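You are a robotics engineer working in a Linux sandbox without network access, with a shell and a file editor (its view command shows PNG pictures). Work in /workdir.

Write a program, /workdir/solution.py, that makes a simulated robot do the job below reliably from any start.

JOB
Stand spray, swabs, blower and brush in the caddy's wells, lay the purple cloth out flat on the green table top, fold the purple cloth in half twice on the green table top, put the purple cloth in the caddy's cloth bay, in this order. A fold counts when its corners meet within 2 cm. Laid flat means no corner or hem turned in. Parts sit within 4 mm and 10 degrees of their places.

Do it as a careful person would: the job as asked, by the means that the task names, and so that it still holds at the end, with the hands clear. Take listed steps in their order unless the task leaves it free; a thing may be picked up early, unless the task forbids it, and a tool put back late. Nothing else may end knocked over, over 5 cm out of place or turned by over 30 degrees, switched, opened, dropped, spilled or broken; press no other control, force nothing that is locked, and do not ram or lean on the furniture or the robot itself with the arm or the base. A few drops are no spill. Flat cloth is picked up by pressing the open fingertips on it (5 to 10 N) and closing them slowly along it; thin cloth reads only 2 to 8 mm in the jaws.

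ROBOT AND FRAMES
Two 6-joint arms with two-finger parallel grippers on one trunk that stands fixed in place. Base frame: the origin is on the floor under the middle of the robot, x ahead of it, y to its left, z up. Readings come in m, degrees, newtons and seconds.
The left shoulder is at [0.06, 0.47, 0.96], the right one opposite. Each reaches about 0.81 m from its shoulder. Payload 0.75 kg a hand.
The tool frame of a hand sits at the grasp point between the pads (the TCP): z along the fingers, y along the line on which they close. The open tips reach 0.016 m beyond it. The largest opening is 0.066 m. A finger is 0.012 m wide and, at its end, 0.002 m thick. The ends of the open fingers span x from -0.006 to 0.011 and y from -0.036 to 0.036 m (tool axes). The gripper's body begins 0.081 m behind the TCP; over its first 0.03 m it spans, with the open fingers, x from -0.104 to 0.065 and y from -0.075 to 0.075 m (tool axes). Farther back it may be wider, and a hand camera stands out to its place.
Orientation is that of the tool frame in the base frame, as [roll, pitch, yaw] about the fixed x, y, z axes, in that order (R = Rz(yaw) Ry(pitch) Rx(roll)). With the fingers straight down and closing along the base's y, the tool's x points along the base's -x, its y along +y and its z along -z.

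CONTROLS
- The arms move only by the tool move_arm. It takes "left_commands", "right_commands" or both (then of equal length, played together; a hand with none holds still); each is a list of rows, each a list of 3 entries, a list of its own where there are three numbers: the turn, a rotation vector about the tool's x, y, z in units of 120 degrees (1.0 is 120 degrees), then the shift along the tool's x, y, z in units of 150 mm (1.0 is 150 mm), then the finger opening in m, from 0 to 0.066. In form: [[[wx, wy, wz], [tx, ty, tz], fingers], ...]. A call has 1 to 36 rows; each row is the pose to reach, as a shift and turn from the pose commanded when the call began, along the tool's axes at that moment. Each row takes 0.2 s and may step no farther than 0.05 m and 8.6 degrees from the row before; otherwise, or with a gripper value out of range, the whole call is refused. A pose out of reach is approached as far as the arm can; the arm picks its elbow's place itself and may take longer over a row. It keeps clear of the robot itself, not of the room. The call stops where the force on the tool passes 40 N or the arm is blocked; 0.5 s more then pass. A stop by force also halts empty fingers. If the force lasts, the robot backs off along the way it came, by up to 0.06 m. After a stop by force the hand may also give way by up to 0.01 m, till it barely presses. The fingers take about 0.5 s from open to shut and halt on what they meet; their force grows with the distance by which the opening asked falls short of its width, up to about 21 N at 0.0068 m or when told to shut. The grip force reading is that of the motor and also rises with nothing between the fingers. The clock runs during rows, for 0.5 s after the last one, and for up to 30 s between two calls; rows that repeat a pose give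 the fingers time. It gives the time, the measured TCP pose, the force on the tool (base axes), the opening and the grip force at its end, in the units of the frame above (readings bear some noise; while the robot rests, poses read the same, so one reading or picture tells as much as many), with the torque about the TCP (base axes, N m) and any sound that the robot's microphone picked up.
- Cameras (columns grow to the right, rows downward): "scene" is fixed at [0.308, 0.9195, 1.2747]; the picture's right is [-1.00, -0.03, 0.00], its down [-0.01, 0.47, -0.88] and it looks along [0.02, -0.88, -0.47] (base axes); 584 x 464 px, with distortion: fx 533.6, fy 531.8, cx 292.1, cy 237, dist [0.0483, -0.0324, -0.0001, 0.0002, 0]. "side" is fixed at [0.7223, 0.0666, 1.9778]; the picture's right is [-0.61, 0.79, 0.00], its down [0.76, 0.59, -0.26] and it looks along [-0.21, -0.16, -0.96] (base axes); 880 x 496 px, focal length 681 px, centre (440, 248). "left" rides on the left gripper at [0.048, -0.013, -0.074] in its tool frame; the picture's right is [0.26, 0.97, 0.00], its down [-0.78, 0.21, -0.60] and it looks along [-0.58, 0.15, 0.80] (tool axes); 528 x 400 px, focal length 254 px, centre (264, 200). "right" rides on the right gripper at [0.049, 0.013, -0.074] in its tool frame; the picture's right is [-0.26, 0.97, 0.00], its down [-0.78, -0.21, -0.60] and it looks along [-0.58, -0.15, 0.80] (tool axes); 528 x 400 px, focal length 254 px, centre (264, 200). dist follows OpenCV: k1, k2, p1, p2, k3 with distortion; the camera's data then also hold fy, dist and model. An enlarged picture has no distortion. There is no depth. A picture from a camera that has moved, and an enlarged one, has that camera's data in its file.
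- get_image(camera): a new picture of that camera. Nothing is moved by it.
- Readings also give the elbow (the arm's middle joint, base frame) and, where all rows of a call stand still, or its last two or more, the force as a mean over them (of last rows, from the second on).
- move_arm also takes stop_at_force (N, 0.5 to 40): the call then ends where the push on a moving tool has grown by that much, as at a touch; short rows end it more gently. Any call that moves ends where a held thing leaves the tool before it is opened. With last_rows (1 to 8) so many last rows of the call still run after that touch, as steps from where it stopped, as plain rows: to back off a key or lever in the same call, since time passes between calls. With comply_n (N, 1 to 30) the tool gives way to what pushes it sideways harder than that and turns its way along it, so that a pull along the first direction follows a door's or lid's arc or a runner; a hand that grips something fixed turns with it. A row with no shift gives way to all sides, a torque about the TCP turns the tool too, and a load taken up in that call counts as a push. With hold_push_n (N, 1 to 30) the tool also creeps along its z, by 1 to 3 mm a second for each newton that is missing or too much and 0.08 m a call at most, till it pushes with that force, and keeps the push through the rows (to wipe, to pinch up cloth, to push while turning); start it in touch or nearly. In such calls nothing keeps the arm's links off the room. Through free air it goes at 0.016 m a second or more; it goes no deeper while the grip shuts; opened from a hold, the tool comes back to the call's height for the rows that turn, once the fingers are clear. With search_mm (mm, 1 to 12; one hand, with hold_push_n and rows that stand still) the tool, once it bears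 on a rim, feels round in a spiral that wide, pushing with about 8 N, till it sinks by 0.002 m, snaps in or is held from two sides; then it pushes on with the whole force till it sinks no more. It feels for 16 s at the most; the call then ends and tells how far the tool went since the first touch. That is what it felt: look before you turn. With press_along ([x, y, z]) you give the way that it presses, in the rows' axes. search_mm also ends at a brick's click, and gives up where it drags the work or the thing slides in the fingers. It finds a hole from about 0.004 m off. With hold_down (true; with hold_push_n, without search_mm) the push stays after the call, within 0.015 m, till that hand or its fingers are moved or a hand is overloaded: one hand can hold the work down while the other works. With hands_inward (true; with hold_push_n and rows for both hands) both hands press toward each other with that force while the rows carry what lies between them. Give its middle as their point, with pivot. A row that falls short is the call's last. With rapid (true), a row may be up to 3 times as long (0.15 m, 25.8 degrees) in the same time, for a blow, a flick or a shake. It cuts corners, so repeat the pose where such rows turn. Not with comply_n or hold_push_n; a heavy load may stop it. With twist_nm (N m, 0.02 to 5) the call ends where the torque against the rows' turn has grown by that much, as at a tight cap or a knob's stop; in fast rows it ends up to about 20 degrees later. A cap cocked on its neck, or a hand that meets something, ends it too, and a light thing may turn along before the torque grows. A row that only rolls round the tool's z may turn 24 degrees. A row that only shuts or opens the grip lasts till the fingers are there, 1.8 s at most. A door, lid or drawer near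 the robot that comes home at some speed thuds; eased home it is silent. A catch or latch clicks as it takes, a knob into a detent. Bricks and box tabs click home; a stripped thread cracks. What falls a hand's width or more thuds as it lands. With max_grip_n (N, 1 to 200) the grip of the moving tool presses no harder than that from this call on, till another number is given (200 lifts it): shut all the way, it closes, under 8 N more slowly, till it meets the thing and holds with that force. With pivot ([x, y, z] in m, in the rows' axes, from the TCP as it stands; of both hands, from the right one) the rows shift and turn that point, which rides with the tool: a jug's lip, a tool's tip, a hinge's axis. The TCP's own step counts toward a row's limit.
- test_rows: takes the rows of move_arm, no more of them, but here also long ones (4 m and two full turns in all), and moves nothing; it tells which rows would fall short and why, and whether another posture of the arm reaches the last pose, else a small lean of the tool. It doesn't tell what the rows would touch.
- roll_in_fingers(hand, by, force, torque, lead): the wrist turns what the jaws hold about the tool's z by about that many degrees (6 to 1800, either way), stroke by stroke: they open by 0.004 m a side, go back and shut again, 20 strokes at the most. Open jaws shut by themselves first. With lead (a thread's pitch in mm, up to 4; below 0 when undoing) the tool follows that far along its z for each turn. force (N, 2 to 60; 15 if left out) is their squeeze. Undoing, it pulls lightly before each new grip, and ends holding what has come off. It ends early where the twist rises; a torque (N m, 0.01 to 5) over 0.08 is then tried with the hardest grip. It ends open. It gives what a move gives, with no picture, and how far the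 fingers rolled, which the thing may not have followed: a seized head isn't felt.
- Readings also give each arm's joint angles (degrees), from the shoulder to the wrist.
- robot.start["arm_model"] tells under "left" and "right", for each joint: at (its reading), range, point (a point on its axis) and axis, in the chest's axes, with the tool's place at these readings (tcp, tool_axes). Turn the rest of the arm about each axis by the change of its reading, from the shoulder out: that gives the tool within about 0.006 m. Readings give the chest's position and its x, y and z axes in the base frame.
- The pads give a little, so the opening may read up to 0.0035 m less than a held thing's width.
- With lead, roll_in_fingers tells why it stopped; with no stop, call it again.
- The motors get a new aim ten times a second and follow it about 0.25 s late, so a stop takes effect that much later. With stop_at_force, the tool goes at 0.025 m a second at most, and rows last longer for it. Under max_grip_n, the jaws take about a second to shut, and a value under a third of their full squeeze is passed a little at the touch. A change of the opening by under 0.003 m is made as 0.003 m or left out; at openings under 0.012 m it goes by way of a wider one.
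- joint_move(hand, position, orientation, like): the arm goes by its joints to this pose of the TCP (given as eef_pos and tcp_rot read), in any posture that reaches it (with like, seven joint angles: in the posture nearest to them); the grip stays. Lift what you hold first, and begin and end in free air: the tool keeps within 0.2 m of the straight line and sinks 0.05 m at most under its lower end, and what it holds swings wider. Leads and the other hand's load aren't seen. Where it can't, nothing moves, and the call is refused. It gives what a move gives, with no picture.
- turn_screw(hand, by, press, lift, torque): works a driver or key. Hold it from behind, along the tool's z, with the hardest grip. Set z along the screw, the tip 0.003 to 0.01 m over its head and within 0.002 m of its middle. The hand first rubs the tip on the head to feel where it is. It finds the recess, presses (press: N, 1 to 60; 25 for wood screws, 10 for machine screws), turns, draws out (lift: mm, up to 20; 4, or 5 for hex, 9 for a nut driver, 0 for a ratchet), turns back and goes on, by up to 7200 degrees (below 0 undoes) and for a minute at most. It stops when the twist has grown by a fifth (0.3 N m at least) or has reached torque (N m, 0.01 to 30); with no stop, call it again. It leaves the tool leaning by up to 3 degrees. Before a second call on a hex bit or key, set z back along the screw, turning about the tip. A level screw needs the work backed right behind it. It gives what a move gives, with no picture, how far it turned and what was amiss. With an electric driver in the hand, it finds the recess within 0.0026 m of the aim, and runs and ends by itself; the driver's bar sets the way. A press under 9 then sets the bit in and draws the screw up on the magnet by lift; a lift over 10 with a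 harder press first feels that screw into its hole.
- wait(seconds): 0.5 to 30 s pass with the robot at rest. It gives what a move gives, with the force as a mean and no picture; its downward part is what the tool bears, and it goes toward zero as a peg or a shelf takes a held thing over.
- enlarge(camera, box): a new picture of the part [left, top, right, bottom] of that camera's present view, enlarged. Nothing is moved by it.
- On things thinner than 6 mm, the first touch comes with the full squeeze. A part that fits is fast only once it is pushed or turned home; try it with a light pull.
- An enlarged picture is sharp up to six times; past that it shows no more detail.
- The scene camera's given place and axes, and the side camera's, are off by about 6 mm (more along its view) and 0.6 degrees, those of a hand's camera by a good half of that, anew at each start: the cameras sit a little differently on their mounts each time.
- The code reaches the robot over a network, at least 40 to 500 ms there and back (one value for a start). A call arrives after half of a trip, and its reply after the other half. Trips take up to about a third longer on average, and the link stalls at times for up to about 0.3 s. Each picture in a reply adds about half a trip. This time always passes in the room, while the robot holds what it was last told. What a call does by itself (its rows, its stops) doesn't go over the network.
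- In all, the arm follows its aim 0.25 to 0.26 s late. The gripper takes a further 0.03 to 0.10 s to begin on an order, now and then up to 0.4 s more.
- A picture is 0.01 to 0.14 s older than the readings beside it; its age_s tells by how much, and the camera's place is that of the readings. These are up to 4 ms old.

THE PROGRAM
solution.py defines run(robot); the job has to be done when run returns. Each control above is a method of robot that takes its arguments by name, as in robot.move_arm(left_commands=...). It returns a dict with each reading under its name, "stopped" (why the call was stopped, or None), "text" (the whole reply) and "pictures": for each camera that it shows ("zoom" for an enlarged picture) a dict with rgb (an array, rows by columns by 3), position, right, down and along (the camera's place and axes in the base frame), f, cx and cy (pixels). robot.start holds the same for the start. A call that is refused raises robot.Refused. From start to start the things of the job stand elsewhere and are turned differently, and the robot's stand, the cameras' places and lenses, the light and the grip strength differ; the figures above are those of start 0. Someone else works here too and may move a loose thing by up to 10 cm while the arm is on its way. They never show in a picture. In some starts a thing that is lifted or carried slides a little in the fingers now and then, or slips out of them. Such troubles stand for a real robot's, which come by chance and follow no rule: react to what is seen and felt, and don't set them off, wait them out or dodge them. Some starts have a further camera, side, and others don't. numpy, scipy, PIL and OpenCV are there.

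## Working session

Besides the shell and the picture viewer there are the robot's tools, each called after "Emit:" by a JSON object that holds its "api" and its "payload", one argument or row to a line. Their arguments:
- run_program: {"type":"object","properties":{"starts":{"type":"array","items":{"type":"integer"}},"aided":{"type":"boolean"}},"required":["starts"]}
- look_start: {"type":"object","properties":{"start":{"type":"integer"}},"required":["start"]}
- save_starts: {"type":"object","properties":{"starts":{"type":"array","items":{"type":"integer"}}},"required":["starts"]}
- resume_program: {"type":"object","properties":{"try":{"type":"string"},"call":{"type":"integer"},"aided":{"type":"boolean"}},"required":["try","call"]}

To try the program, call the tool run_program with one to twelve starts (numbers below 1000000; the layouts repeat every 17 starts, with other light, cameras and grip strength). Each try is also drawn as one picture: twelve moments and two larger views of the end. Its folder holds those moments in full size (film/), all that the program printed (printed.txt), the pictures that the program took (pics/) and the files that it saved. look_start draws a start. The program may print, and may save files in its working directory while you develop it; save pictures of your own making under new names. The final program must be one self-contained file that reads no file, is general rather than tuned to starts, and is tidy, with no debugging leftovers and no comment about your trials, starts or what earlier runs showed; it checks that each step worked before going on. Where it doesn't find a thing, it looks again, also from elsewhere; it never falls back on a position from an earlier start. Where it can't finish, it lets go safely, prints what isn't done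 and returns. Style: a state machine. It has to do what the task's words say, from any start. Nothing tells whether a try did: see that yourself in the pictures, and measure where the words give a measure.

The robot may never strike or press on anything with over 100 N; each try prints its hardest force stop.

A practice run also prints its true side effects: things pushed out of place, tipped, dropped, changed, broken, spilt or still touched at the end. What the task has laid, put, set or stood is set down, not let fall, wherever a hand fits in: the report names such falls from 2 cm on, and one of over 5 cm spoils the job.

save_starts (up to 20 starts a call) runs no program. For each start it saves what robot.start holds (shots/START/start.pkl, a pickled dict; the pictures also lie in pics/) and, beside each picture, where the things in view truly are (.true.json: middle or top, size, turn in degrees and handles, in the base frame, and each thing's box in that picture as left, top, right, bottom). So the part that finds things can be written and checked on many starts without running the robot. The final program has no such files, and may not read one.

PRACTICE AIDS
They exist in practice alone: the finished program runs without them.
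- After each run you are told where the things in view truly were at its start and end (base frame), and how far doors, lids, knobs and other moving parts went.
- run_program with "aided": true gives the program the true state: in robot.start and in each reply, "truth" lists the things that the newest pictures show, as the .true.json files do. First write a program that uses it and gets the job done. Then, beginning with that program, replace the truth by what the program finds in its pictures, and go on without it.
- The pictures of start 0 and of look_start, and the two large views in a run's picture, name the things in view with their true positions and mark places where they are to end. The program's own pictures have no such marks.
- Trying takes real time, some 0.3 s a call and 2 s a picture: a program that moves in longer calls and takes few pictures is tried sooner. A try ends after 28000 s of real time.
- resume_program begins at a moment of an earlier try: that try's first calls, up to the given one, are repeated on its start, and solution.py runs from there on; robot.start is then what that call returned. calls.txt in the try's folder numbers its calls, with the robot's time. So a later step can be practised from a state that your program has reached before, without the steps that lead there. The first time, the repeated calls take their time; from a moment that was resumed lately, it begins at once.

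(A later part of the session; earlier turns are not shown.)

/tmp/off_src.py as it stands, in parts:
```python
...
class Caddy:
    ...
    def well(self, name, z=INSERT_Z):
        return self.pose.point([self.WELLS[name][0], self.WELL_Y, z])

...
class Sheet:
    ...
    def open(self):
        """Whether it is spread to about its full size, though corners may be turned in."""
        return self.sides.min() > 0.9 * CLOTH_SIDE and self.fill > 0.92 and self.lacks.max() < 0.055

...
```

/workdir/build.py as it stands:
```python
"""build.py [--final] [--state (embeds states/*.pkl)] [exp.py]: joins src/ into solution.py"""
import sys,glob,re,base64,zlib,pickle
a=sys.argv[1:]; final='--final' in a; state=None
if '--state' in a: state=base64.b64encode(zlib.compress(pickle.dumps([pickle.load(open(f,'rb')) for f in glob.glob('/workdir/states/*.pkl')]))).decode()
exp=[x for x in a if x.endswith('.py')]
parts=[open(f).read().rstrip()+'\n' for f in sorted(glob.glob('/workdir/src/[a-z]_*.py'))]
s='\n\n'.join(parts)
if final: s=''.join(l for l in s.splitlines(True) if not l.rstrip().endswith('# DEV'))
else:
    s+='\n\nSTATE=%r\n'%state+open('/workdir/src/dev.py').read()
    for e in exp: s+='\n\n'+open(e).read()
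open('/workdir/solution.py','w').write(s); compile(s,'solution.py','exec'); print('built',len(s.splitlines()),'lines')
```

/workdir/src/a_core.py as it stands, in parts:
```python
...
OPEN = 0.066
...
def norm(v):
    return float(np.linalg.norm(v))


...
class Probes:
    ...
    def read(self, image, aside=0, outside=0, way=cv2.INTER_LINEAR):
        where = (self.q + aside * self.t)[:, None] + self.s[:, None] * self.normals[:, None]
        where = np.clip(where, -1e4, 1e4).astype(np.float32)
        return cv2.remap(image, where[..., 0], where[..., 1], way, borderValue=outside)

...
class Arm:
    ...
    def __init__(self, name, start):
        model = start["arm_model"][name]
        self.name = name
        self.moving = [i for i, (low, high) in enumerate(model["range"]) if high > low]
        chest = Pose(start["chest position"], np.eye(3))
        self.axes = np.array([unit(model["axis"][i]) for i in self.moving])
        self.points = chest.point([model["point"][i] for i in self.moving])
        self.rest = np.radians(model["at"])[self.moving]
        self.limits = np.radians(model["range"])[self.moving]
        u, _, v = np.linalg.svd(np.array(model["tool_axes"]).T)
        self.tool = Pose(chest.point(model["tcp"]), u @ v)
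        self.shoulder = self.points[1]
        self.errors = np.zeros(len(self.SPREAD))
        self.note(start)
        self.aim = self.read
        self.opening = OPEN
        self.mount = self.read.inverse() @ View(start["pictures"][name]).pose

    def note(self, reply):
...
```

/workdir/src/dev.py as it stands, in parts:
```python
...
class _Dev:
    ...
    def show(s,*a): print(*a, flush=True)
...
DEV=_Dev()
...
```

```bash
cd /workdir && diff <(sed -n '/^class Rig/,/^class /p' runs/025_start0/solution.py) <(sed -n '/^class Rig/,$p' src/a_core.py); grep -n "def let_go" -A14 runs/025_start0/solution.py; grep -n "def move" -A12 runs/025_start0/solution.py; grep -n "def press_down" -A14 runs/025_start0/solution.py
```

```text
16c16
<         """One call. rows: for each hand a list of (pose as read, finger opening)."""
---
>         """One call. rows: for each hand a list of (pose as read, finger opening). Returns why it stopped, if it did."""
26a27
>         stopped = reply["stopped"]
30,32c31,36
<             if reply["stopped"]:
<                 arm.aim = arm.read
<         return reply
---
>             if not stopped and "hold_push_n" not in options and norm(arm.read.p - arm.aim.p) > 0.045:
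>                 stopped = f"the {name} hand fell short"
>                 DEV.show("   !! short", reply["text"][-300:])  # DEV
>         for name in rows if stopped else ():
>             self.arms[name].aim = self.arms[name].read
>         return stopped
35a40
>         pace = 3 if options.get("rapid") else 1
37d41
<         rows = {name: [] for name in paths}
38a43
>         marks = [{name: self.arms[name].aim for name in paths}]
41,44c46,49
<             count = max(self.arms[n].steps_needed(here[n], goals[n], step) for n in paths)
<             for name in paths:
<                 arm = self.arms[name]
<                 for i in range(1, count + 1):
---
>             count = max(self.arms[n].steps_needed(here[n], goals[n], step, 7.5 * pace) for n in paths)
>             for i in range(1, count + 1):
>                 for name in paths:
>                     arm = self.arms[name]
46c51
<                     if seeds[name] is None:
---
>                     if seeds[name] is None or abs(seeds[name][5]) > arm.limits[5, 1]:
48c53,54
<                     rows[name].append((arm.chain(seeds[name])[2], (openings or {}).get(name, arm.opening)))
---
>                 poses = {name: self.arms[name].chain(seeds[name])[2] for name in paths}
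>                 marks += self.short_steps(marks[-1], poses, pace)
50,56c56,61
<         for line in rows.values():
<             line += [line[-1]] * rest
<         total = len(next(iter(rows.values())))
<         for first in range(0, total, 36):
<             reply = self.send({name: line[first:first + 36] for name, line in rows.items()}, **options)
<             if reply["stopped"]:
<                 return reply["stopped"]
---
>         marks = marks[1:] + marks[-1:] * rest
>         for first in range(0, len(marks), 36):
>             stopped = self.send({name: [(mark[name], (openings or {}).get(name, self.arms[name].opening))
>                                         for mark in marks[first:first + 36]] for name in paths}, **options)
>             if stopped:
>                 return stopped
58a64,71
>     @staticmethod
>     def short_steps(a, b, pace):
>         """Rows from the poses a to the poses b, none longer than a row may be."""
>         turns = {name: rotvec_of(b[name].R @ a[name].R.T) for name in a}
>         count = 1 + int(max(max(norm(b[n].p - a[n].p) / 0.049, norm(turns[n]) / 0.148) for n in a) / pace)
>         return [{name: Pose(a[name].p + share * (b[name].p - a[name].p), turn(share * turns[name]) @ a[name].R)
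>                  for name in a} for share in np.arange(1, count + 1) / count]
> 
94,129d106
< 
< 
< # ------------------------------------------------------------------ the caddy and the table
< 
< TABLE_Z = 0.74
< FINGER_CORNERS = np.array([[0.008, -0.0333, 0.016], [0.008, 0.0333, 0.016]])
< 
< 
< def rounded_outline(half_x, half_y, radius, step):
<     """Points and outward normals of a rectangle with round corners."""
<     points, normals = [], []
<     for k, corner in enumerate([(1, 1), (-1, 1), (-1, -1), (1, -1)]):
<         for angle in (15, 45, 75):
<             normals.append(direction(90 * k + angle))
<             points.append(np.multiply(corner, [half_x - radius, half_y - radius]) + radius * normals[-1])
<     for side in (-1, 1):
<         for y in np.arange(radius + 0.002 - half_y, half_y - radius, step):
<             points.append([side * half_x, y])
<             normals.append([side, 0])
<         for x in np.arange(radius + 0.002 - half_x, half_x - radius, step):
<             points.append([x, side * half_y])
<             normals.append([0, side])
<     return np.array(points), np.array(normals, float)
< 
< 
< def top_view(views, masks, xs, ys, z):
<     """The mean of the views' masks on a level grid, and how many views see each cell."""
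<     grid = np.stack(np.broadcast_arrays(xs[None], ys[:, None], z), -1)
<     total = seen = 0
<     for view, mask in zip(views, masks):
<         total = total + view.sample(mask * ~view.hidden, grid)
<         seen = seen + view.sample(~view.hidden, grid)
<     return total / np.maximum(seen, 0.5), seen
< 
< 
< class Caddy:
1413:    def let_go(self):
1414-        hand, arm = self.hand, self.arms[self.hand]
1415-        thing = self.held.moved(arm.pose)
1416-        self.rig.set_fingers({hand: 2 * thing.shape.r.max() + 0.012}, rows=3)
1417-        self.hand = self.held = None
1418-        self.things[thing.name] = thing
1419-        self.site.move(hand, arm.drawn_in(self.backed_off(self.rig.aimed(hand), 0.115)), step=0.025)
1420-        self.rig.set_fingers({hand: OPEN})
1421-        arm.aim = arm.read
1422-
1423-    def is_seated(self, name, view):
1424-        """Whether the picture shows the thing upright on the floor of its well."""
1425-        self.follow_caddy(view)
1426-        floor = self.site.caddy.well(name, Caddy.FLOOR_Z)
1427-        thing = Evidence(name, [view]).loose(Thing(name, floor))
737:    def moved(self, motion):
738-        return Thing(self.name, motion.point(self.foot), motion.R @ self.axis)
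739-
740-    def blended(self, other, share):
741-        return Thing(self.name, self.foot + share * (other.foot - self.foot), self.axis + share * (other.axis - self.axis))
742-
743-    def along(self, z):
744-        return self.foot + np.multiply.outer(z, self.axis)
745-
746-    @property
747-    def tilt(self):
748-        return float(np.degrees(np.arccos(np.clip(self.axis[2], -1, 1))))
749-
--
976:    def move(self, hand, *poses, **options):
977-        stopped = self.rig.go(hand, *poses, **options)
978-        if stopped:
979-            raise Trouble(f"the {hand} hand was stopped on its way ({stopped})")
980-
981-    def travel(self, hand, pose, opening=None, height=SAFE_Z, step=0.045):
982-        """Goes to the pose, by way of a safe height."""
983-        arm, here = self.arms[hand], self.rig.aimed(hand)
984-        way = []
985-        if norm(here.tip[:2] - pose.tip[:2]) > 0.03:
986-            for end in (here, pose):
987-                if end.tip[2] < height - 0.01:
988-                    way.append(arm.drawn_in(end.shifted(UP * (height - end.tip[2]))))
1362:    def press_down(self, rows, **options):
1363-        """Lets the hand sink until it bears on something. Returns how far it sank."""
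1364-        arm = self.arms[self.hand]
1365-        was = arm.pose.p[2]
1366-        self.rig.send({self.hand: [(arm.aim, 0.0)] * rows}, press_along=(-UP @ arm.aim.R).tolist(), **options)
1367-        return was - arm.pose.p[2]
1368-
1369-    def seat(self):
1370-        """Lowers the held thing into its well, watching both. Returns False if it has to be brought anew."""
1371-        name, unseen, misses, aims = self.held.name, 0, 0, 0
1372-        while misses < 5:
1373-            thing, view = self.feel_and_see()
1374-            unseen = 0 if self.follow_caddy(view) else unseen + 1
1375-            well = self.site.caddy.well(name)
1376-            aim = well + (0, 1.5, -1.5, 3, -3)[misses] * 0.001 * unit(at(well - view.pose.p, 0))
```

```bash
cd /workdir && cat src/g_spread.py src/h_fold.py
```

```text
# ------------------------------------------------------------------ laying the cloth out flat

class Spreader:
    """Opens the cloth: hangs it from two corners and draws it onto the table over the near edge."""

    def __init__(self, hands):
        self.hands, self.site, self.arms = hands, hands.site, hands.arms
        self.smoothed = []      # the corners that were smoothed since the cloth was laid: (place, what it lacked)
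        self.tried = []         # the pairs of places at which the cloth could not be lifted

    @property
    def edge(self):
        return self.site.table.low[0] + 0.007

    @property
    def brink(self):
        """The x at which the cloth hangs before it is drawn onto the table."""
        return max(self.edge - 0.035, Site.STAND_X + 0.035)

    @property
    def wall(self):
        """The y at which the caddy begins."""
        return self.site.caddy.pose.point(np.r_[Caddy.HALF, 0] * [[1, -1, 0], [-1, -1, 0]])[:, 1].min()

    @property
    def lane(self):
        """The y along which the left hand draws the cloth, past the caddy."""
        return self.wall - 0.046

    def choose_pairs(self, cloth):
        """Pairs of points of the outline, for the left and the right hand; the likeliest ends of one hem first."""
        points = [corner for corner in cloth.corners if corner.quality > 0.1]
        for way in range(0, 360, 20):
            corner = cloth.extreme(direction(way))
            if all(norm(corner.tip - other.tip) > 0.02 for other in points):
                points.append(corner)
        hull = cloth.outline[::10]
        longest = np.linalg.norm(hull[:, None] - hull, axis=2).max()
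        shoulder, options = self.arms["left"].shoulder[:2], []
        for left, right in itertools.permutations(points, 2):
            length, line = norm(left.tip - right.tip), heading(right.tip - left.tip)
            if not 0.085 < length < CLOTH_SIDE + 0.04 or abs(wrap(line + 65)) > 105:
                continue
            between = min(cloth.stretch_between(left.tip, right.tip), cloth.stretch_between(right.tip, left.tip), key=len)
            hem = np.sum(cloth.blur[between] < 0.003) * 0.001 if len(between) < 350 else 0.0
            score = 1.5 * (left.quality + right.quality) + (hem / CLOTH_SIDE) ** 2 + 3 * min(length, 0.15)
            score += sum(norm(corner.tip - cloth.middle) for corner in (left, right)) / longest
            score -= 2.5 * (length > 0.82 * longest and hem < 0.7 * length)
            score -= 0.8 * ((cloth.middle - left.tip) @ direction(line + 90) > 0)
            score -= 4 * max(norm(left.tip - shoulder) - 0.66, 0)
            score -= 2 * sum(norm(left.tip - a) + norm(right.tip - b) < 0.04 for a, b in self.tried)
            options.append((score, left, right))
        return [option[1:] for option in sorted(options, key=lambda option: -option[0])]

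    def plan_pinches(self, left, right):
        """For each hand a pose to take its corner in, and how it turns to bring the hem in line; or None."""
        line, choices = unit(right.tip - left.tip), []
        for hand, corner in zip(HANDS, (left, right)):
            hem = max((side * hem for hem in corner.hems for side in (-1, 1)), key=lambda hem: hem @ line)
            way = heading(hem if corner.quality > 0.3 else line)
            by = wrap(-90 - way)
            options = itertools.islice(self.hands.pinches(hand, corner, way, 45), 24)
            turns = ((cost, pose, self.turn_for(hand, pose, by)) for cost, pose in options)
            choices.append([option for option in turns if option[2] is not None])
        pairs = sorted(itertools.product(*choices), key=lambda pair: pair[0][0] + pair[1][0])
        return next(((a[1:], b[1:]) for a, b in pairs[:150] if self.hands.apart(a[1].shifted(0.04 * UP), b[1])), None)

    def turn_for(self, hand, pose, by):
        """The turn of about `by` that the wrist can make on the way to where the cloth is laid, or None."""
        arm, yaw = self.arms[hand], lean_and_yaw(pose.R)[1]
        yaw = arm.bearing(pose.tip) + wrap(yaw - arm.bearing(pose.tip))
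        end = np.clip(yaw + by, *((-84, -40) if hand == "left" else (-110, 130)))
        return end - yaw if abs(end - yaw - by) < 50 else None

    def shift_for(self, cloth, places):
        """The slide that keeps the cloth on the free table and brings two of its places within the hands' reach."""
        shifts = np.stack(np.meshgrid(*[np.arange(-0.4, 0.4, 0.005)] * 2), -1).reshape(-1, 2)
        low, high = cloth.outline.min(0) + shifts, cloth.outline.max(0) + shifts
        cost = 0.05 * np.linalg.norm(shifts, axis=1)
        cost += 10 * (np.maximum(max(self.edge, Site.STAND_X + 0.03) + 0.012 - low[:, 0], 0)
                      + np.maximum(high[:, 1] - self.lane - 0.015, 0))
        for hand, place in zip(HANDS, places):
            cost += 10 * np.maximum(np.linalg.norm(place + shifts - self.arms[hand].shoulder[:2], axis=1) - 0.56, 0) ** 2
        return shifts[cost.argmin()]

    def shift(self, cloth, by):
        """Slides the whole cloth, by a spot ahead of its middle."""
        ahead = 0.55 * ((cloth.outline - cloth.middle) @ unit(by)).max()
        self.hands.drag(cloth.inside(cloth.middle + ahead * unit(by), 0.025), by)

    def hang(self, corners, plan):
        """Lifts the cloth by two corners and stretches it. Returns the hands' axes and their distance."""
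        hands = self.hands
        hands.make_way()
        for hand, corner, (pose, _) in zip(HANDS, corners, plan):
            hands.pinch(hand, pose, corner.inward)
        a, b = (self.arms[hand].pose.tip[:2] for hand in HANDS)
        goal, by, way = np.array([self.edge + 0.1, self.lane]), wrap(-90 - heading(b - a)), []
        for share, height in ((0.05, 0.1), (0.3, 0.2), (0.65, 0.29), (1, 0.34)):
            tip = at(a + share * (goal - a), TABLE_Z + height)
            line = at(direction(heading(b - a) + share * by), 0) * min(norm(b - a), 0.26)
            axes = [spin(share * own) @ steeper(pose.R, 45 - 25 * share) for pose, own in plan]
            way.append(hands.both_aloft((tip, tip + line), axes))
        hands.together(way)
        return axes, hands.stretch() - 0.004

    def lay(self, axes, span, overturned):
        """Draws the hanging cloth onto the table, away from the robot; the table's edge opens what is curled under."""
        hands, edge, brink = self.hands, self.edge, self.brink
        if brink < edge:
            way, far = [(brink, 0.34), (brink, 0.2), (brink, 0.06), (edge + 0.02, 0.04), (edge + 0.1, 0.03)], edge + 0.3
        else:
            way = [(brink + x, height) for x, height in ((0, 0.34), (0, 0.3), (0.05, 0.22), (0.13, 0.13), (0.22, 0.05))]
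            far = brink + 0.29

        def places(x):
            return [np.array([x, self.lane - aside]) for aside in (0, span)]

        for x in np.arange(far, way[-1][0], -0.012):
            level = [hands.level_like(hand, [place, place + (0.02, 0)], R) for hand, place, R in zip(HANDS, places(x), axes)]
            if all(R is not None for R in level):
                end = [tip_pose(at(place, TABLE_Z + 0.012), R) for place, R in zip(places(x), level)]
                break
        else:
            x, overturned = way[-1][0] + 0.04, True
            end = hands.both_aloft([at(place, TABLE_Z + 0.016) for place in places(x)], axes)
        DEV.snap("hang", "scene")  # DEV
        hands.together([hands.both_aloft([at(place, TABLE_Z + height) for place in places(mark)], axes)
                        for mark, height in way] + [[pose.shifted(0.012 * UP) for pose in end], end])
        DEV.snap("laid"); DEV.show("   laid", overturned, "short %.3f" % (far - x), "t", DEV.time)  # DEV

        def let_go(hand):
            return hands.release(hand) if overturned else hands.unpinch(hand, (-1, 0))

        # The left arm may be too short to draw all of the cloth onto the table; then the right does the rest.
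        let_go("right")
        middle, rest = np.mean(places(x - 0.02), 0), np.array([far - x, 0])
        R = hands.level("right", [middle, middle + rest], 0, 15, 30) if far - x > 0.01 else None
        if R is not None:
            hands.touch("right", tip_pose(at(middle, TABLE_Z), R), hands.GAP, 3)
        let_go("left")
        if R is not None:
            hands.slide("right", rest)
        hands.middle = np.mean(places(far - 0.13), 0)

    def open_out(self, cloth):
        """One step toward an open cloth: slides it within reach, or hangs and lays it."""
        over = self.edge + 0.004 - cloth.outline[:, 0].min()
        if over > 0:
            self.shift(cloth, np.array([min(over + 0.03, 0.1), 0]))
            return
        for left, right in self.choose_pairs(cloth)[:8]:
            plan = self.plan_pinches(left, right)
            DEV.show("   pair", DEV.which(self.site, left), DEV.which(self.site, right), plan is not None)  # DEV
            if plan:
                overturned = (cloth.middle - left.tip) @ direction(heading(right.tip - left.tip) + 90) > 0
                self.tried.append((left.tip, right.tip))
                self.lay(*self.hang((left, right), plan), overturned)
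                self.tried, self.smoothed = [], []
                return
            by = self.shift_for(cloth, (left.tip, right.tip))
            if norm(by) > 0.025:
                DEV.show("   shift", by)  # DEV
                self.shift(cloth, by)
                return
        raise Trouble("no two corners of the cloth can be taken")

    def rough_corners(self, sheet):
        """The corners that are turned in or stand up, and that smoothing has not yet failed to help."""
        rough = []
        for k, tip in enumerate(sheet.corners if sheet.open else []):
            before = [lack for way, lack in self.smoothed if way @ unit(tip - sheet.middle) > 0.8]
            helped = not before or len(before) < 3 and sheet.lacks[k] < before[-1] - 0.004
            if helped and (sheet.lacks[k] > 0.0065 or sheet.raised[k] > 0.004):
                rough.append(k)
        return rough

    def smooth(self, cloth, sheet):
        """Sweeps the rough corners outward, from behind where their tips lie if they are turned in."""
        done, corners = False, self.rough_corners(sheet)
        for k in corners:
            out, first = unit(sheet.corners[k] - sheet.middle), max(2 * sheet.lacks[k] + 0.018, 0.045)
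            if self.hands.smooth(sheet.corners[k] - first * out, out):
                DEV.show("   smoothed", k, "%.3f" % first)  # DEV
                if first > 0.062:
                    self.hands.smooth(sheet.corners[k] - 0.048 * out, out)
                self.smoothed.append((out, sheet.lacks[k]))
                done = True
        if not done and sheet.outline[:, 1].max() > self.wall - 0.09:
            self.shift(cloth, np.array([0, self.wall - 0.11 - sheet.outline[:, 1].max()]))
        elif not done:
            self.smoothed += [(unit(sheet.corners[k] - sheet.middle), 0.0) for k in corners]

    def put_down(self):
        """Lets go of the cloth, wherever the hands are; a hand that holds it aloft first lays it on the table."""
        hands = self.hands
        aloft = [hand for hand, arm in self.arms.items()
                 if hands.holds(hand) and (arm.pose.tip[2] > TABLE_Z + 0.06 or arm.pose.tip[0] < self.edge + 0.08)]
        for hand, arm in self.arms.items():
            arm.aim = arm.read
            if hand not in aloft[-1:] and (arm.opening < 0.02 or arm.pose.tip[2] < TABLE_Z + 0.1):
                hands.release(hand)
        for hand in aloft[-1:]:
            pose, y = self.arms[hand].pose, self.lane - (0.05 if hand == "left" else 0.15)
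            self.site.use(hand)
            way = ((pose.tip, 0.34), ((self.edge + 0.06, y), 0.34), ((self.edge + 0.16, y), 0.12), ((self.edge + 0.22, y), 0.025))
            self.site.move(hand, *[hands.aloft(hand, at(place, TABLE_Z + height), steeper(pose.R, 10)) for place, height in way])
            hands.release(hand)
            hands.middle = np.array([self.edge + 0.15, y])
# ------------------------------------------------------------------ folding the cloth

class Folder:
    """Folds the cloth: lifts it by its middle line, so that the halves hang alike, and draws it onto the table."""

    WIDE = 0.064        # the opening with which two layers are pinched
    AROUND = 0.05       # the opening with which a folded edge is taken
    HIGH = 0.17         # how high the hands hold a hanging half
    DESCENT = ((0.18, 0.16), (0.15, 0.125), (0.1, 0.08), (0.04, 0.035), (0.0, 0.014))   # way left, and height

    def __init__(self, spreader):
        self.spreader, self.hands, self.site, self.arms = spreader, spreader.hands, spreader.site, spreader.arms

    # ---- where to take hold

    def grips(self, places, gap, turning=0, tilt=0):
        """For each hand a pose on the table, with the jaws across the line between the places; or None."""
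        line, choices = heading(places[1] - places[0]), []
        for hand, place in zip(HANDS, places):
            wrists = {yaw: wrap(yaw - self.arms[hand].bearing(place)) for yaw in (line, line + 180)}
            options = [((wrist / 300) ** 2 + (lean / 60) ** 2, turn(at(np.radians(tilt) * direction(line), 0)) @ hand_axes(yaw, lean))
                       for yaw, wrist in wrists.items() if max(abs(wrist), abs(wrist + turning)) < 145
                       for lean in self.hands.LEANS]
            choices.append([(cost, tip_pose(at(place, TABLE_Z), R)) for cost, R in options
                            if self.hands.can_press(hand, [place], R, gap)])
            if not choices[-1]:
                return None
        pairs = sorted(itertools.product(*choices), key=lambda pair: pair[0][0] + pair[1][0])
        return next(((a, b) for (_, a), (_, b) in pairs if self.hands.apart(a, b.shifted(0.02 * UP))), None)

    @staticmethod
    def across(sheet, side, insets):
        """Two places on the line from the middle of a side to the middle of the opposite one."""
        a, b = sheet.on_side(side), sheet.on_side(side + 2)
        return np.array([a + insets[0] * unit(b - a), b + insets[1] * unit(a - b)])

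    def first_grips(self, sheet, shift=0):
        for side in sheet.side_facing(direction(100)), sheet.side_facing(direction(190)):
            places = self.across(sheet, side, (0.016, 0.016)) + shift
            poses = self.grips(places, self.hands.GAP, wrap(-heading(places[1] - places[0])))
            if poses:
                return poses
        return None

    def second_grips(self, sheet, shift=0):
        return self.grips(self.across(sheet, sheet.side_facing(direction(90)), (0.02, 0.024)) + shift, self.WIDE)

    def last_grips(self, sheet, shift=0):
        """Around the far edge, the closed one: one fingertip just beyond it and a little lower."""
        side = sheet.side_facing(direction(0))
        a, b = sheet.on_side(side, 0.85), sheet.on_side(side, 0.15)
        inward = (self.AROUND / 2 - 0.008) * direction(heading(b - a) - 90)
        return self.grips(np.array([a, b]) + inward + shift, self.AROUND, tilt=-7)

    def slide_for(self, sheet, grips):
        """The slide that brings the grips within reach; it takes the cloth over the table's edge only if it must."""
        spreader = self.spreader
        for overhang, gap in itertools.product((-0.01, 0.01, 0.025, 0.045), (0.026, 0.016, 0.04)):
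            x = max(spreader.edge - overhang, Site.STAND_X + 0.03) - sheet.outline[:, 0].min()
            beside = sheet.outline[:, 0] + x > self.site.caddy.pose.p[0] - Caddy.HALF[0] - 0.015
            by = np.array([x, spreader.wall - gap - sheet.outline[beside, 1].max()])
            if all(grips(sheet, by + slack) for slack in ((0, 0), (0.004, -0.004), (0, 0.003))):
                return by
        raise Trouble("the hands cannot both get to the cloth")

    def within_reach(self, sheet, grips):
        """The poses in which to take hold, after sliding the cloth nearer if need be."""
        for _ in range(3):
            poses = grips(sheet)
            if poses:
                return poses
            by = self.slide_for(sheet, grips)
            ahead = min(0.4 * ((sheet.outline - sheet.middle) @ unit(by)).max(), 0.06)
            self.hands.drag(sheet.middle + ahead * unit(by), by)
            sheet = sheet.moved_onto(self.hands.scan(flat=True), by, self.spreader.edge)
            DEV.show("   nearer", by, "misfit %.4f" % sheet.misfit)  # DEV
            if sheet.misfit > 0.008:
                break
        raise Trouble("the cloth could not be slid within reach")

    # ---- drawing it down

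    def carry(self, marks, most=45):
        """Takes what both hands hold through marks of (the left hand's place, the heading of their line, height)."""
        a, b = (self.arms[hand].pose.tip[:2] for hand in HANDS)
        axes, span = [steeper(self.arms[hand].pose.R, most) for hand in HANDS], norm(b - a) + 0.004
        marks = [(a, heading(b - a), 0.08), (a, heading(b - a), self.HIGH)] + marks
        way = [self.hands.both_aloft([at(place + aside * direction(line), TABLE_Z + height) for aside in (0, span)],
                                     [spin(line - heading(b - a)) @ R for R in axes]) for place, line, height in marks]
        DEV.way(self, way)  # DEV
        self.hands.together(way[:2])
        DEV.snap("up", "scene"); DEV.show("   widths", [a.width for a in self.arms.values()])  # DEV
        self.hands.together(way[2:])
        DEV.snap("down")  # DEV
        self.hands.release(*HANDS)

    def over_edge(self, y):
        """Marks that let the folded cloth hang before the table and start to draw it over the near edge."""
        edge, brink = self.spreader.edge, self.spreader.brink
        if brink < edge:
            way = ((brink, self.HIGH), (brink, 0.07), (edge + 0.02, 0.05), (edge + 0.07, 0.045))
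        else:
            way = ((brink, self.HIGH), (brink, 0.15), (brink + 0.03, 0.11), (brink + 0.075, 0.07))
        return [(np.array([x, y]), -90, height) for x, height in way]

    # ---- the steps

    def fold_once(self, sheet):
        """Leaves a strip that runs away from the robot, its closed edge toward the caddy."""
        hands, poses = self.hands, self.within_reach(sheet, self.first_grips)
        along = unit(poses[1].tip - poses[0].tip)[:2]
        hands.make_way()
        for hand, pose, inward in zip(HANDS, poses, (along, -along)):
            hands.pinch(hand, pose, inward)
        a, b = (self.arms[hand].pose.tip[:2] for hand in HANDS)
        goal = np.array([max(self.spreader.edge, Site.STAND_X + 0.07) + 0.03, self.spreader.lane])
        start, line = goal - (0, self.DESCENT[0][0]), heading(b - a)
        self.carry([(a + share * (start - a), line * (1 - share), self.HIGH) for share in (0.25, 0.5, 0.75, 1)]
                   + [(goal - (0, left), 0, height) for left, height in self.DESCENT], most=10)
        hands.middle = goal + (0.14, -0.06)

    def pinch_both_layers(self, pose, inward):
        """Pinches the strip at its open edge. The jaws' width tells whether they have both layers, and neatly."""
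        for deeper in (0.0, 0.008, -0.004):
            self.hands.pinch("right", pose.shifted(at(deeper * inward, 0)), inward, self.WIDE)
            if 0.0021 < self.arms["right"].width < 0.005:
                return
            self.hands.unpinch("right", gap=self.WIDE)
        raise Trouble("the two layers of the cloth could not be pinched together")

    def fold_again(self, sheet):
        """Leaves a square by the near edge, its newly closed edge on the far side."""
        hands, (left, right) = self.hands, self.within_reach(sheet, self.second_grips)
        along = unit(right.tip - left.tip)[:2]
        self.site.use("right")
        self.pinch_both_layers(right, -along)
        hands.pinch("left", left, along, self.WIDE)
        lane = self.spreader.lane
        marks = self.over_edge(lane)
        end = marks[-1][0] + (0.07 if self.spreader.brink < self.spreader.edge else 0.11, 0)
        self.carry(marks + [(end - (0.03, 0), -90, 0.03), (end, -90, 0.014)])
        hands.middle = end - (0.05, 0.055)

    def stow(self, sheet):
        """Takes the folded cloth by its closed edge and draws it over the caddy's rim into the bay."""
        hands, poses = self.hands, self.within_reach(sheet, self.last_grips)
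        self.site.use("right")
        for hand, pose in zip(HANDS[::-1], poses[::-1]):
            hands.pinch(hand, pose, unit(sheet.middle - pose.tip[:2]), self.AROUND, push=4)
        caddy, aside = self.site.caddy, Caddy.BAY[1] + hands.span() / 2
        way = [(caddy.pose.point([x, aside, 0])[:2], np.degrees(caddy.place[2]) - 90, height)
               for x, height in ((-0.095, 0.06), (-0.02, 0.05), (0.03, 0.035), (0.052, 0.024))]
        self.carry(self.over_edge(way[0][0][1])[:-1] + way, most=10)
        hands.middle = caddy.pose.point([*Caddy.BAY, 0])[:2]
```

```bash
cd /workdir && cat src/e_clothsight.py
```

```text
# ------------------------------------------------------------------ seeing the cloth

CLOTH_Z = TABLE_Z + 0.002
CLOTH_SIDE = 0.31


def purpleness(view):
    """Near 1 on the cloth, 0 off it, passing through one half at its edge."""
    r, g, b, _ = shares(view.rgb * (view.balance / view.balance.mean()), 0.6)
    near = ndimage.binary_dilation(ndimage.binary_opening((b - g > 0.05) & (r - g > 0.015)), iterations=4)
    return np.clip(0.5 + ((r + b) / 2 - g - 0.01) / 0.08, 0, 1) * near


class Corner:
    """A point of the cloth's outline that sticks out."""

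    def __init__(self, tip, inward, angle, quality):
        self.tip, self.inward, self.angle, self.quality = tip, inward, angle, quality

    @property
    def hems(self):
        return [direction(heading(self.inward) + side) for side in (-45, 45)]


class Footprint:
    """Where the cloth lies: the part of a level plane that no view shows bare."""

    def __init__(self, views, middle, half, cell=0.001, z=CLOTH_Z):
        self.views, self.cell, self.origin, self.z = views, cell, np.asarray(middle)[:2] - half, z
        steps = np.arange(int(2 * half / cell)) * cell
        grid = np.stack(np.broadcast_arrays(self.origin[0] + steps[None], self.origin[1] + steps[:, None], z), -1)
        self.layers = np.array([view.sample(purpleness(view), grid) for view in views])
        self.seen = np.array([view.sample(~view.hidden, grid) > 0.99 for view in views])
        self.pictures = [view.sample(view.rgb, grid) for view in views]
        self.known = self.seen.any(0)
        level = np.where(self.seen, self.layers, 1).min(0) * self.known
        labels, count = ndimage.label(ndimage.binary_closing(level > 0.5, iterations=2))
        sizes = np.bincount(labels.ravel())[1:]
        self.mask = ndimage.binary_fill_holes(labels == 1 + sizes.argmax()) if count else labels > 0
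        self.area = self.mask.sum() * cell ** 2
        self.found = self.area > 3e-4
        if self.found:
            contour = max(cv2.findContours(np.uint8(self.mask), cv2.RETR_EXTERNAL, cv2.CHAIN_APPROX_NONE)[0], key=len)
            self.outline = self.evenly(self.origin + contour[:, 0] * cell)
            self.middle = self.origin + np.array(ndimage.center_of_mass(self.mask))[::-1] * cell

    def registered_views(self):
        """The views, each shifted by the few millimetres that make it agree with the others on a flat outline."""
        widths, seen = self.margins
        shared = seen.all(0)
        if shared.mean() < 0.5:
            return self.views
        views = []
        for view, own in zip(self.views, widths[:, shared] - widths[:, shared].mean(0)):
            shift = least_squares(lambda d: self.normals[shared] @ d - own, [0, 0], loss="cauchy", f_scale=0.001).x
            views.append(view.placed(view.pose.shifted(at(-np.clip(shift, -0.005, 0.005), 0))))
        return views

    @staticmethod
    def evenly(points):
        """The closed line again, counter-clockwise, with a point every millimetre."""
        points = ndimage.gaussian_filter1d(points, 1.0, axis=0, mode="wrap")
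        if cv2.contourArea(np.float32(points), True) < 0:
            points = points[::-1]
        points = np.r_[points, points[:1]]
        length = np.r_[0, np.cumsum(np.linalg.norm(np.diff(points, axis=0), axis=1))]
        marks = np.arange(0, length[-1], 0.001)
        return np.c_[np.interp(marks, length, points[:, 0]), np.interp(marks, length, points[:, 1])]

    def read(self, image, points):
        cells = (np.asarray(points, float) - self.origin) / self.cell
        return ndimage.map_coordinates(np.asarray(image, np.float32), [cells[..., 1], cells[..., 0]], order=1)

    @property
    def whole(self):
        """Whether the outline runs everywhere against something that was seen."""
        return self.read(ndimage.binary_erosion(self.known, iterations=3), self.outline).mean() > 0.995

    def normals(self):
        along = np.roll(self.outline, -5, 0) - np.roll(self.outline, 5, 0)
        return np.c_[along[:, 1], -along[:, 0]] / np.maximum(np.linalg.norm(along, axis=1, keepdims=True), 1e-9)

    def margins(self):
        """For each view and each point of the outline: how far out the cloth shows, and whether that was seen."""
        strips = self.outline[:, None] + np.arange(-0.003, 0.015, 0.001)[:, None] * self.normals[:, None]
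        return (np.array([self.read(layer, strips).sum(1) * 0.001 for layer in self.layers]),
                np.array([self.read(seen, strips).min(1) > 0.5 for seen in self.seen]))

    def blur(self):
        """For each point of the outline, how far the views disagree on it. They agree only at the table's level."""
        widths, seen = self.margins
        spread = np.where(seen, widths, 0).max(0) - np.where(seen, widths, 1).min(0)
        return ndimage.median_filter(np.maximum(spread, 0), 9, mode="wrap")

    def inside(self, point, depth):
        """The place nearest to a point that lies so deep within the outline, or as deep as any."""
        depths = ndimage.distance_transform_edt(self.mask) * self.cell
        places = self.origin + np.argwhere(depths >= min(depth, 0.8 * depths.max()))[:, ::-1] * self.cell
        return places[np.linalg.norm(places - point, axis=1).argmin()]

    def index(self, point):
        return int(np.linalg.norm(self.outline - point, axis=1).argmin())

    def stretch_between(self, a, b):
        """The indices of the outline from a to b, counter-clockwise."""
        first, count = self.index(a), len(self.outline)
        return (first + np.arange((self.index(b) - first) % count + 1)) % count

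    def extreme(self, way):
        """The point that sticks out farthest in a direction, as a corner."""
        tip = self.outline[(self.outline @ way).argmax()]
        match = min(self.corners, key=lambda corner: norm(corner.tip - tip), default=None)
        if match and norm(match.tip - tip) < 0.02:
            return match
        i = self.index(tip)
        return Corner(tip, unit(self.outline.take([i - 30, i + 30], 0, mode="wrap").mean(0) - tip), 140, 0.0)

    def corners(self, leg=22):
        """The points that stick out, the likeliest true corner first."""
        line, count = self.outline, len(self.outline)
        before, after = line - np.roll(line, 12, 0), np.roll(line, -12, 0) - line
        bend = np.arctan2(before[:, 0] * after[:, 1] - before[:, 1] * after[:, 0], (before * after).sum(1))
        peaks = np.nonzero((bend > 0.7) & (bend == ndimage.maximum_filter1d(bend, 21, mode="wrap")))[0]
        corners = []
        for i in peaks:
            sides, crooked = [], 0.0
            for sign in (-1, 1):
                points = line[(i + sign * np.arange(4, leg + 1)) % count]
                way = np.linalg.svd(points - points.mean(0))[2][0]
                way *= np.sign(way @ (points[-1] - points[0]))
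                crooked = max(crooked, np.std((points - points.mean(0)) @ [way[1], -way[0]]))
                sides.append((points.mean(0), way))
            (p, a), (q, b) = sides
            angle = np.degrees(np.arccos(np.clip(a @ b, -1, 1)))
            if not 30 < angle < 140:
                continue
            tip, inward = p + a * np.linalg.solve(np.c_[a, -b], q - p)[0], unit(a + b)
            blunt = np.linalg.norm(line - tip, axis=1).min()
            corner = Corner(tip, inward, angle, 0.0)
            corner.blunt, corner.crooked = blunt, crooked
            corner.raised, corner.uneven = self.raised(tip, a, b), self.uneven(tip, a, b)
            corner.quality = float(np.exp(-0.5 * (((angle - 90) / 12) ** 2 + (max(blunt - 0.002, 0) / 0.002) ** 2
                                                  + (crooked / 0.0012) ** 2 + (corner.raised / 0.004) ** 2
                                                  + (corner.uneven / 0.08) ** 2)))
            corners.append(corner)
        return sorted(corners, key=lambda c: -c.quality)

    def raised(self, tip, a, b):
        """How much the views disagree about a corner's two edges: they agree only at the table's level."""
        worst = 0.0
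        for along, other in ((a, b), (b, a)):
            out = -unit(other - along * (other @ along))
            strip = tip + np.arange(0.002, 0.02, 0.002)[:, None, None] * along + np.arange(-0.003, 0.015, 0.001)[:, None] * out
            widths = [self.read(layer, strip).sum(1).mean() * 0.001
                      for layer, seen in zip(self.layers, self.seen) if self.read(seen, strip).min() > 0.5]
            if widths:
                worst = max(worst, np.ptp(widths))
        return worst

    def uneven(self, tip, a, b):
        """How much the shade varies within a corner; a single flat layer is evenly lit."""
        u, v = np.meshgrid(*[np.arange(0.004, 0.024, 0.001)] * 2)
        patch = tip + u[..., None] * a + v[..., None] * b
        shades = [self.read(cv2.GaussianBlur(picture[..., 1], (0, 0), 1.0), patch)
                  for picture, seen in zip(self.pictures, self.seen) if self.read(seen, patch).min() > 0.5]
        return float(np.median([s.std() / (s.mean() + 5) for s in shades])) if shades else 0.1


class Sheet:
    """The four-sided shape of cloth that lies open or folded. Its corners run counter-clockwise."""

    def __init__(self, cloth):
        angle = cv2.minAreaRect(np.float32(cloth.outline))[2]
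        lines = [self.hem(cloth, angle + 90 * k) for k in range(4)]
        self.corners = np.array([np.linalg.solve([a[0], b[0]], [a[1], b[1]]) for a, b in zip(lines[-1:] + lines, lines)])
        self.sides = np.linalg.norm(np.roll(self.corners, -1, 0) - self.corners, axis=1)
        self.fill = cloth.area / cv2.contourArea(np.float32(self.corners))
        self.outline, self.normals = cloth.outline, cloth.normals
        # how much is missing at each corner, and how far it stands up
        self.lacks = np.array([((cloth.outline - tip) @ unit(self.middle - tip)).min() for tip in self.corners])
        self.raised = np.array([np.sort(cloth.blur.take(cloth.index(tip) + np.arange(-25, 26), mode="wrap"))[-18]
                                for tip in self.corners])

    @staticmethod
    def hem(cloth, facing):
        """The straight side that faces about this way: its outward normal, and its offset along that."""
        points = cloth.outline[cloth.normals @ direction(facing) > 0.8]
        if len(points) < 20:
            return direction(facing), (cloth.outline @ direction(facing)).max()
        normals = direction(facing + np.arange(-12, 12.1, 0.5)).T
        offsets = normals @ points.T
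        marks = offsets.max(1)[:, None] - np.arange(0, 0.03, 0.001)
        beyond = offsets[:, None] - marks[..., None]
        support = np.exp(-0.5 * (beyond / 0.002) ** 2).sum(2) - (beyond > 0.005).sum(2)
        i, j = np.unravel_index(support.argmax(), support.shape)
        return normals[i], marks[i, j] + np.mean(beyond[i, j][abs(beyond[i, j]) < 0.004])

    @property
    def middle(self):
        return self.corners.mean(0)

    @property
    def open(self):
        """Whether it is spread to about its full size, though corners may be turned in."""
        return self.sides.min() > 0.9 * CLOTH_SIDE and self.fill > 0.92 and self.lacks.max() < 0.055

    @property
    def flat(self):
        return self.sides.min() > 0.95 * CLOTH_SIDE and self.fill > 0.97 and self.lacks.max() < 0.0085

    def folded(self, times):
        """Whether it has the size of the cloth folded in half so often; layers that don't meet make it larger."""
        sizes = np.sort([self.sides[::2].mean(), self.sides[1::2].mean()])
        excess = sizes - CLOTH_SIDE * np.array([0.5, 1 / times])
        return self.fill > 0.9 and excess.min() > -0.025 and excess.max() < 0.025

    def side_facing(self, way):
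        """The number of the side that faces most this way. Side k runs from corner k to the next."""
        return int(np.argmax([unit(self.on_side(k) - self.middle) @ way for k in range(4)]))

    def on_side(self, k, share=0.5):
        return self.corners[k % 4] + share * (self.corners[(k + 1) % 4] - self.corners[k % 4])

    def moved_onto(self, cloth, by, edge):
        """The same shape after a slide of about `by`, fitted to as much of it as lies beyond the table's edge."""
        def placed(x, points):
            return self.middle + by + x[:2] + (points - self.middle) @ spin(x[2] * 200)[:2, :2].T

        keep = np.nonzero(self.outline[:, 0] + by[0] > edge + 0.03)[0][::4]
        depth = (ndimage.distance_transform_edt(cloth.mask) - ndimage.distance_transform_edt(~cloth.mask)) * cloth.cell
        x = np.zeros(3)
        for scale in (0.01, 0.002):
            x = least_squares(lambda x: cloth.read(depth, placed(x, self.outline[keep])), x, loss="cauchy",
                              f_scale=scale, diff_step=None, jac="3-point", x_scale=0.01).x
        other = copy.copy(self)
        other.corners, other.outline = placed(x, self.corners), placed(x, self.outline)
        other.misfit = np.percentile(abs(cloth.read(depth, other.outline[keep])), 85)
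        return other
```

```bash
cd /workdir && python3 - <<'E'
import re
p='src/a_core.py'; s=open(p).read()
s=s.replace("""        self.aim = self.read
        self.opening = OPEN
""","""        self.aim = self.read
        self.pressed = False    # after pressing, the command lies some way beyond the aim
        self.opening = OPEN
""")
s=s.replace("""            if not stopped and "hold_push_n" not in options and norm(arm.read.p - arm.aim.p) > 0.045:
                stopped = f"the {name} hand fell short"
                DEV.show("   !! short", reply["text"][-300:])  # DEV
""","""            arm.pressed |= "hold_push_n" in options
            if not stopped and not arm.pressed and norm(arm.read.p - arm.aim.p) > 0.045:
                stopped = f"the {name} hand fell short"
                DEV.show("   !! short", arm.read.p, arm.aim.p, reply["text"][:300])  # DEV
""")
s=s.replace("""            if stopped:
                return stopped
        return None

    @staticmethod
    def short_steps""","""            if stopped:
                return stopped
        for arm in map(self.arms.get, paths):
            if arm.pressed:
                arm.aim, arm.pressed = arm.read, False
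        return None

    @staticmethod
    def short_steps""")
open(p,'w').write(s)
p='src/z_job.py'; s=open(p).read()
s=s.replace("""step=0.025)
        return self.seek

    def inspect""","""step=0.025)
        thing = self.site.things.get(self.name)
        if thing and norm((thing.foot - self.site.caddy.well(self.name))[:2]) < 0.01:
            return self.check_seat
        return self.seek

    def inspect""")
open(p,'w').write(s)
E
sed -i 's/^MINUTES=.*/MINUTES=8/' exp/full.py && python3 build.py exp/full.py
```

```text
built 2683 lines
```

Emit:
{"api": "run_program", "payload": {
  "starts": [3,14],
  "aided": true
}}

```text
start 3: the program ran to its end; ended at 247 s after 173 calls; force stops 0; side effects: cc cloth is still touched; picture: runs/050_start3/film.png
truly, at the start (base frame, m): blue spray bottle middle [0.345, 0.308, 0.79], turned 56.0 degrees; white swab pot middle [0.314, 0.147, 0.777], turned -174.0 degrees; red dust blower middle [0.334, 0.236, 0.794], turned -68.0 degrees; dusting brush middle [0.306, 0.041, 0.793], turned -149.0 degrees; purple cloth middle [0.588, -0.215, 0.753], its own corners [[0.579, -0.1, 0.75], [0.541, -0.179, 0.741], [0.562, -0.341, 0.741], [0.681, -0.206, 0.741]], 24% lying open; green table top top [0.536, -0.108, 0.74], turned 90.0 degrees; caddy's cloth bay top [0.5, 0.126, 0.744], turned -90.0 degrees; yellow cleaning caddy middle [0.5, 0.19, 0.753], turned -90.0 degrees
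truly, at the end (base frame, m): blue spray bottle middle [0.578, 0.324, 0.794], turned 104.0 degrees; white swab pot middle [0.528, 0.324, 0.781], turned -139.0 degrees; red dust blower middle [0.473, 0.324, 0.798], turned -56.0 degrees; dusting brush middle [0.421, 0.324, 0.797], turned -98.0 degrees; purple cloth middle [0.351, -0.132, 0.749], its own corners [[0.335, -0.015, 0.75], [0.303, -0.094, 0.741], [0.334, -0.259, 0.741], [0.466, -0.09, 0.748]], 28% lying open; green table top top [0.536, -0.108, 0.74], turned 90.0 degrees; caddy's cloth bay top [0.5, 0.125, 0.744], turned -90.0 degrees; yellow cleaning caddy middle [0.501, 0.19, 0.753], turned -90.0 degrees
TIMEUP 4 spread spread calls 173 real 8

start 14: the program ran to its end; ended at 300 s after 198 calls; force stops 0; side effects: none; picture: runs/050_start14/film.png
truly, at the start (base frame, m): blue spray bottle middle [0.241, 0.327, 0.79], turned 9.0 degrees; white swab pot middle [0.23, 0.119, 0.777], turned -56.0 degrees; red dust blower middle [0.229, 0.233, 0.794], turned 4.0 degrees; dusting brush middle [0.227, -0.075, 0.793], turned -28.0 degrees; purple cloth middle [0.395, -0.216, 0.754], its own corners [[0.383, -0.095, 0.741], [0.348, -0.18, 0.74], [0.341, -0.326, 0.741], [0.454, -0.198, 0.741]], 26% lying open; green table top top [0.436, -0.108, 0.74], turned 90.0 degrees; caddy's cloth bay top [0.4, 0.126, 0.744], turned -90.0 degrees; yellow cleaning caddy middle [0.4, 0.19, 0.753], turned -90.0 degrees
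truly, at the end (base frame, m): blue spray bottle middle [0.477, 0.324, 0.794], turned -3.0 degrees; white swab pot middle [0.428, 0.324, 0.781], turned -58.0 degrees; red dust blower middle [0.372, 0.324, 0.798], turned -12.0 degrees; dusting brush middle [0.227, -0.075, 0.793], turned -28.0 degrees; purple cloth middle [0.395, -0.216, 0.754], its own corners [[0.383, -0.095, 0.741], [0.348, -0.18, 0.74], [0.341, -0.326, 0.741], [0.454, -0.198, 0.741]], 26% lying open; green table top top [0.436, -0.108, 0.74], turned 90.0 degrees; caddy's cloth bay top [0.4, 0.125, 0.744], turned -90.0 degrees
TIMEUP 3 recover calls 198 real 8
```

```bash
cd /workdir; grep -v "^   held\|^   seat 0" runs/050_start14/log.txt | cut -c1-250; echo; grep -v "^   held\|^   seat 0" runs/050_start3/log.txt | tail -22 | cut -c1-250
```

```text
survey  call 0 t 0 real 0.0
calib 16 16 [ 0.4034  0.187  -0.0107]
calib miss [0.3246 0.0939 0.1129 0.21   0.194  0.1459 0.1445 0.1876 0.1142 0.1537 0.2272 0.1181 0.1573 0.1478 0.1397 0.186 ]
table [ 0.144 -0.66 ] [0.716 0.424]
   notice spray 0.61 [1 0 0] | blower 0.53 [ 0 -1  0]
   notice spray 0.68 [0 0 0] | swabs 0.44 [-1  1  0] | blower 0.56 [0 0 0]
   notice brush 0.37 [0 0 0]
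next_thing  call 45 t 64.2 real 1.6
pick spray call 45 t 64.2 real 1.6
   grasp left yaw -8 lean 0
   notice spray 0.52 [0 0 0] | swabs 0.34 [-3 -1  0] | blower 0.56 [-1  0  0]
   around (np.float64(0.4), array([5.7, 0.7, 0.7]))
   around (np.float64(0.37), array([2.3, 0.3, 0. ]))
seat spray call 55 t 77.4 real 2.0
   pressed 21.0 -17.7 true [  1  -1 -18] 1
check_seat spray call 69 t 99.0 real 2.7
   seated? 0.65 [ 0.5 -0.2  0.8] 0.0 true [  1  -1 -18] 0
next_thing spray call 70 t 99.0 real 2.7
pick swabs call 70 t 99.0 real 2.7
   grasp left yaw -19 lean 0
   notice swabs 0.26 [0 0 0] | blower 0.47 [-1  0  0] | brush 0.43 [0 0 0]
   around (np.float64(0.22), array([ 2.1,  0.6, -1.9]))
   around (np.float64(0.31), array([ 1.1, -1. ,  0.7]))
seat swabs call 82 t 114.9 real 3.2
   pressed 20.9 -18.1 true [  2  -1 -18] 1
check_seat swabs call 97 t 142.7 real 4.0
   seated? 0.39 [ 1.6 -0.2 -1.7] 0.0 true [  1  -1 -18] 0
next_thing swabs call 98 t 142.7 real 4.0
pick blower call 98 t 142.7 real 4.0
   grasp left yaw -9 lean 0
   notice blower 0.58 [-1  0  0]
   around (np.float64(0.32), array([ 3.6,  0.9, -3.8]))
   around (np.float64(0.35), array([ 2.2, -0.8,  0.3]))
seat blower call 110 t 157.2 real 4.4
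   pressed 21.8 -17.7 true [  1  -1 -18] 1
check_seat blower call 127 t 186.6 real 5.3
   seated? 0.69 [ 0.1 -0.5  1.3] 0.0 true [  1  -1 -18] 0
next_thing blower call 128 t 186.6 real 5.4
pick brush call 128 t 186.6 real 5.4
   grasp left yaw -13 lean 0
   notice 
   around None
seek brush call 133 t 195.8 real 5.6
   notice brush 0.35 [0 0 0]
   seek [(np.float64(0.35), 0)] []
   notice brush 0.25 [0 0 0]
   seek [(np.float64(0.25), 0)] []
   notice brush 0.36 [0 0 0]
   seek [(np.float64(0.36), 0)] []
   notice brush 0.21 [0 1 0]
   seek [(np.float64(0.21), 0)] []
   notice brush 0.22 [-1  2  0]
   seek [(np.float64(0.22), 0)] []
   notice 
   notice brush 0.55 [0 0 0]
   seek [(np.float64(0.55), 0)] []
   notice 
   notice 
   notice brush 0.23 [ 6 16  0]
   seek [(np.float64(0.23), 0)] []
   notice 
   notice brush 0.39 [0 2 0]
   seek [(np.float64(0.39), 0), (np.float64(0.29), 77)] []
   notice 
   notice 
   notice 
   notice 
   notice 
trouble: the brush was not found
recover brush call 194 t 292.4 real 7.9
seek brush call 194 t 292.4 real 7.9
   notice brush 0.30 [0 0 0]
END TIMEUP

check_seat blower call 120 t 156.2 real 4.8
   seated? 0.6 [ 0.5 -0.3  2.2] 0.0 true [  1  -1 -18] 0
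next_thing blower call 121 t 156.2 real 4.8
pick brush call 121 t 156.2 real 4.8
   grasp left yaw -60 lean 10
   notice brush 0.57 [ 4 -4  0]
   around (np.float64(0.55), array([-3.2,  0.5, -2.2]))
   around (np.float64(0.43), array([4.1, 0.3, 0.6]))
seat brush call 133 t 169.0 real 5.2
   pressed 24.0 -19.1 true [ -1  -1 -18] 0
check_seat brush call 146 t 192.5 real 5.9
   seated? 0.33 [ 0.6 -0.3 -0.7] 0.0 true [ -1  -1 -18] 0
next_thing brush call 147 t 192.5 real 5.9
inspect  call 147 t 192.5 real 5.9
   scan d000 area 0.23  open 0.24 [[576, -98, 10], [538, -177, 1], [559, -339, 1], [678, -204, 1]]
spread  call 158 t 213.1 real 6.4
   pair #3+24 q0.09 #2+6 q0.80 False
   shift [-0.235  0.085]
inspect  call 164 t 228.3 real 7.6
   scan d001 area 0.27  open 0.28 [[331, -13, 10], [300, -92, 1], [331, -257, 1], [463, -88, 8]]
spread  call 171 t 239.4 real 7.9
END TIMEUP
```

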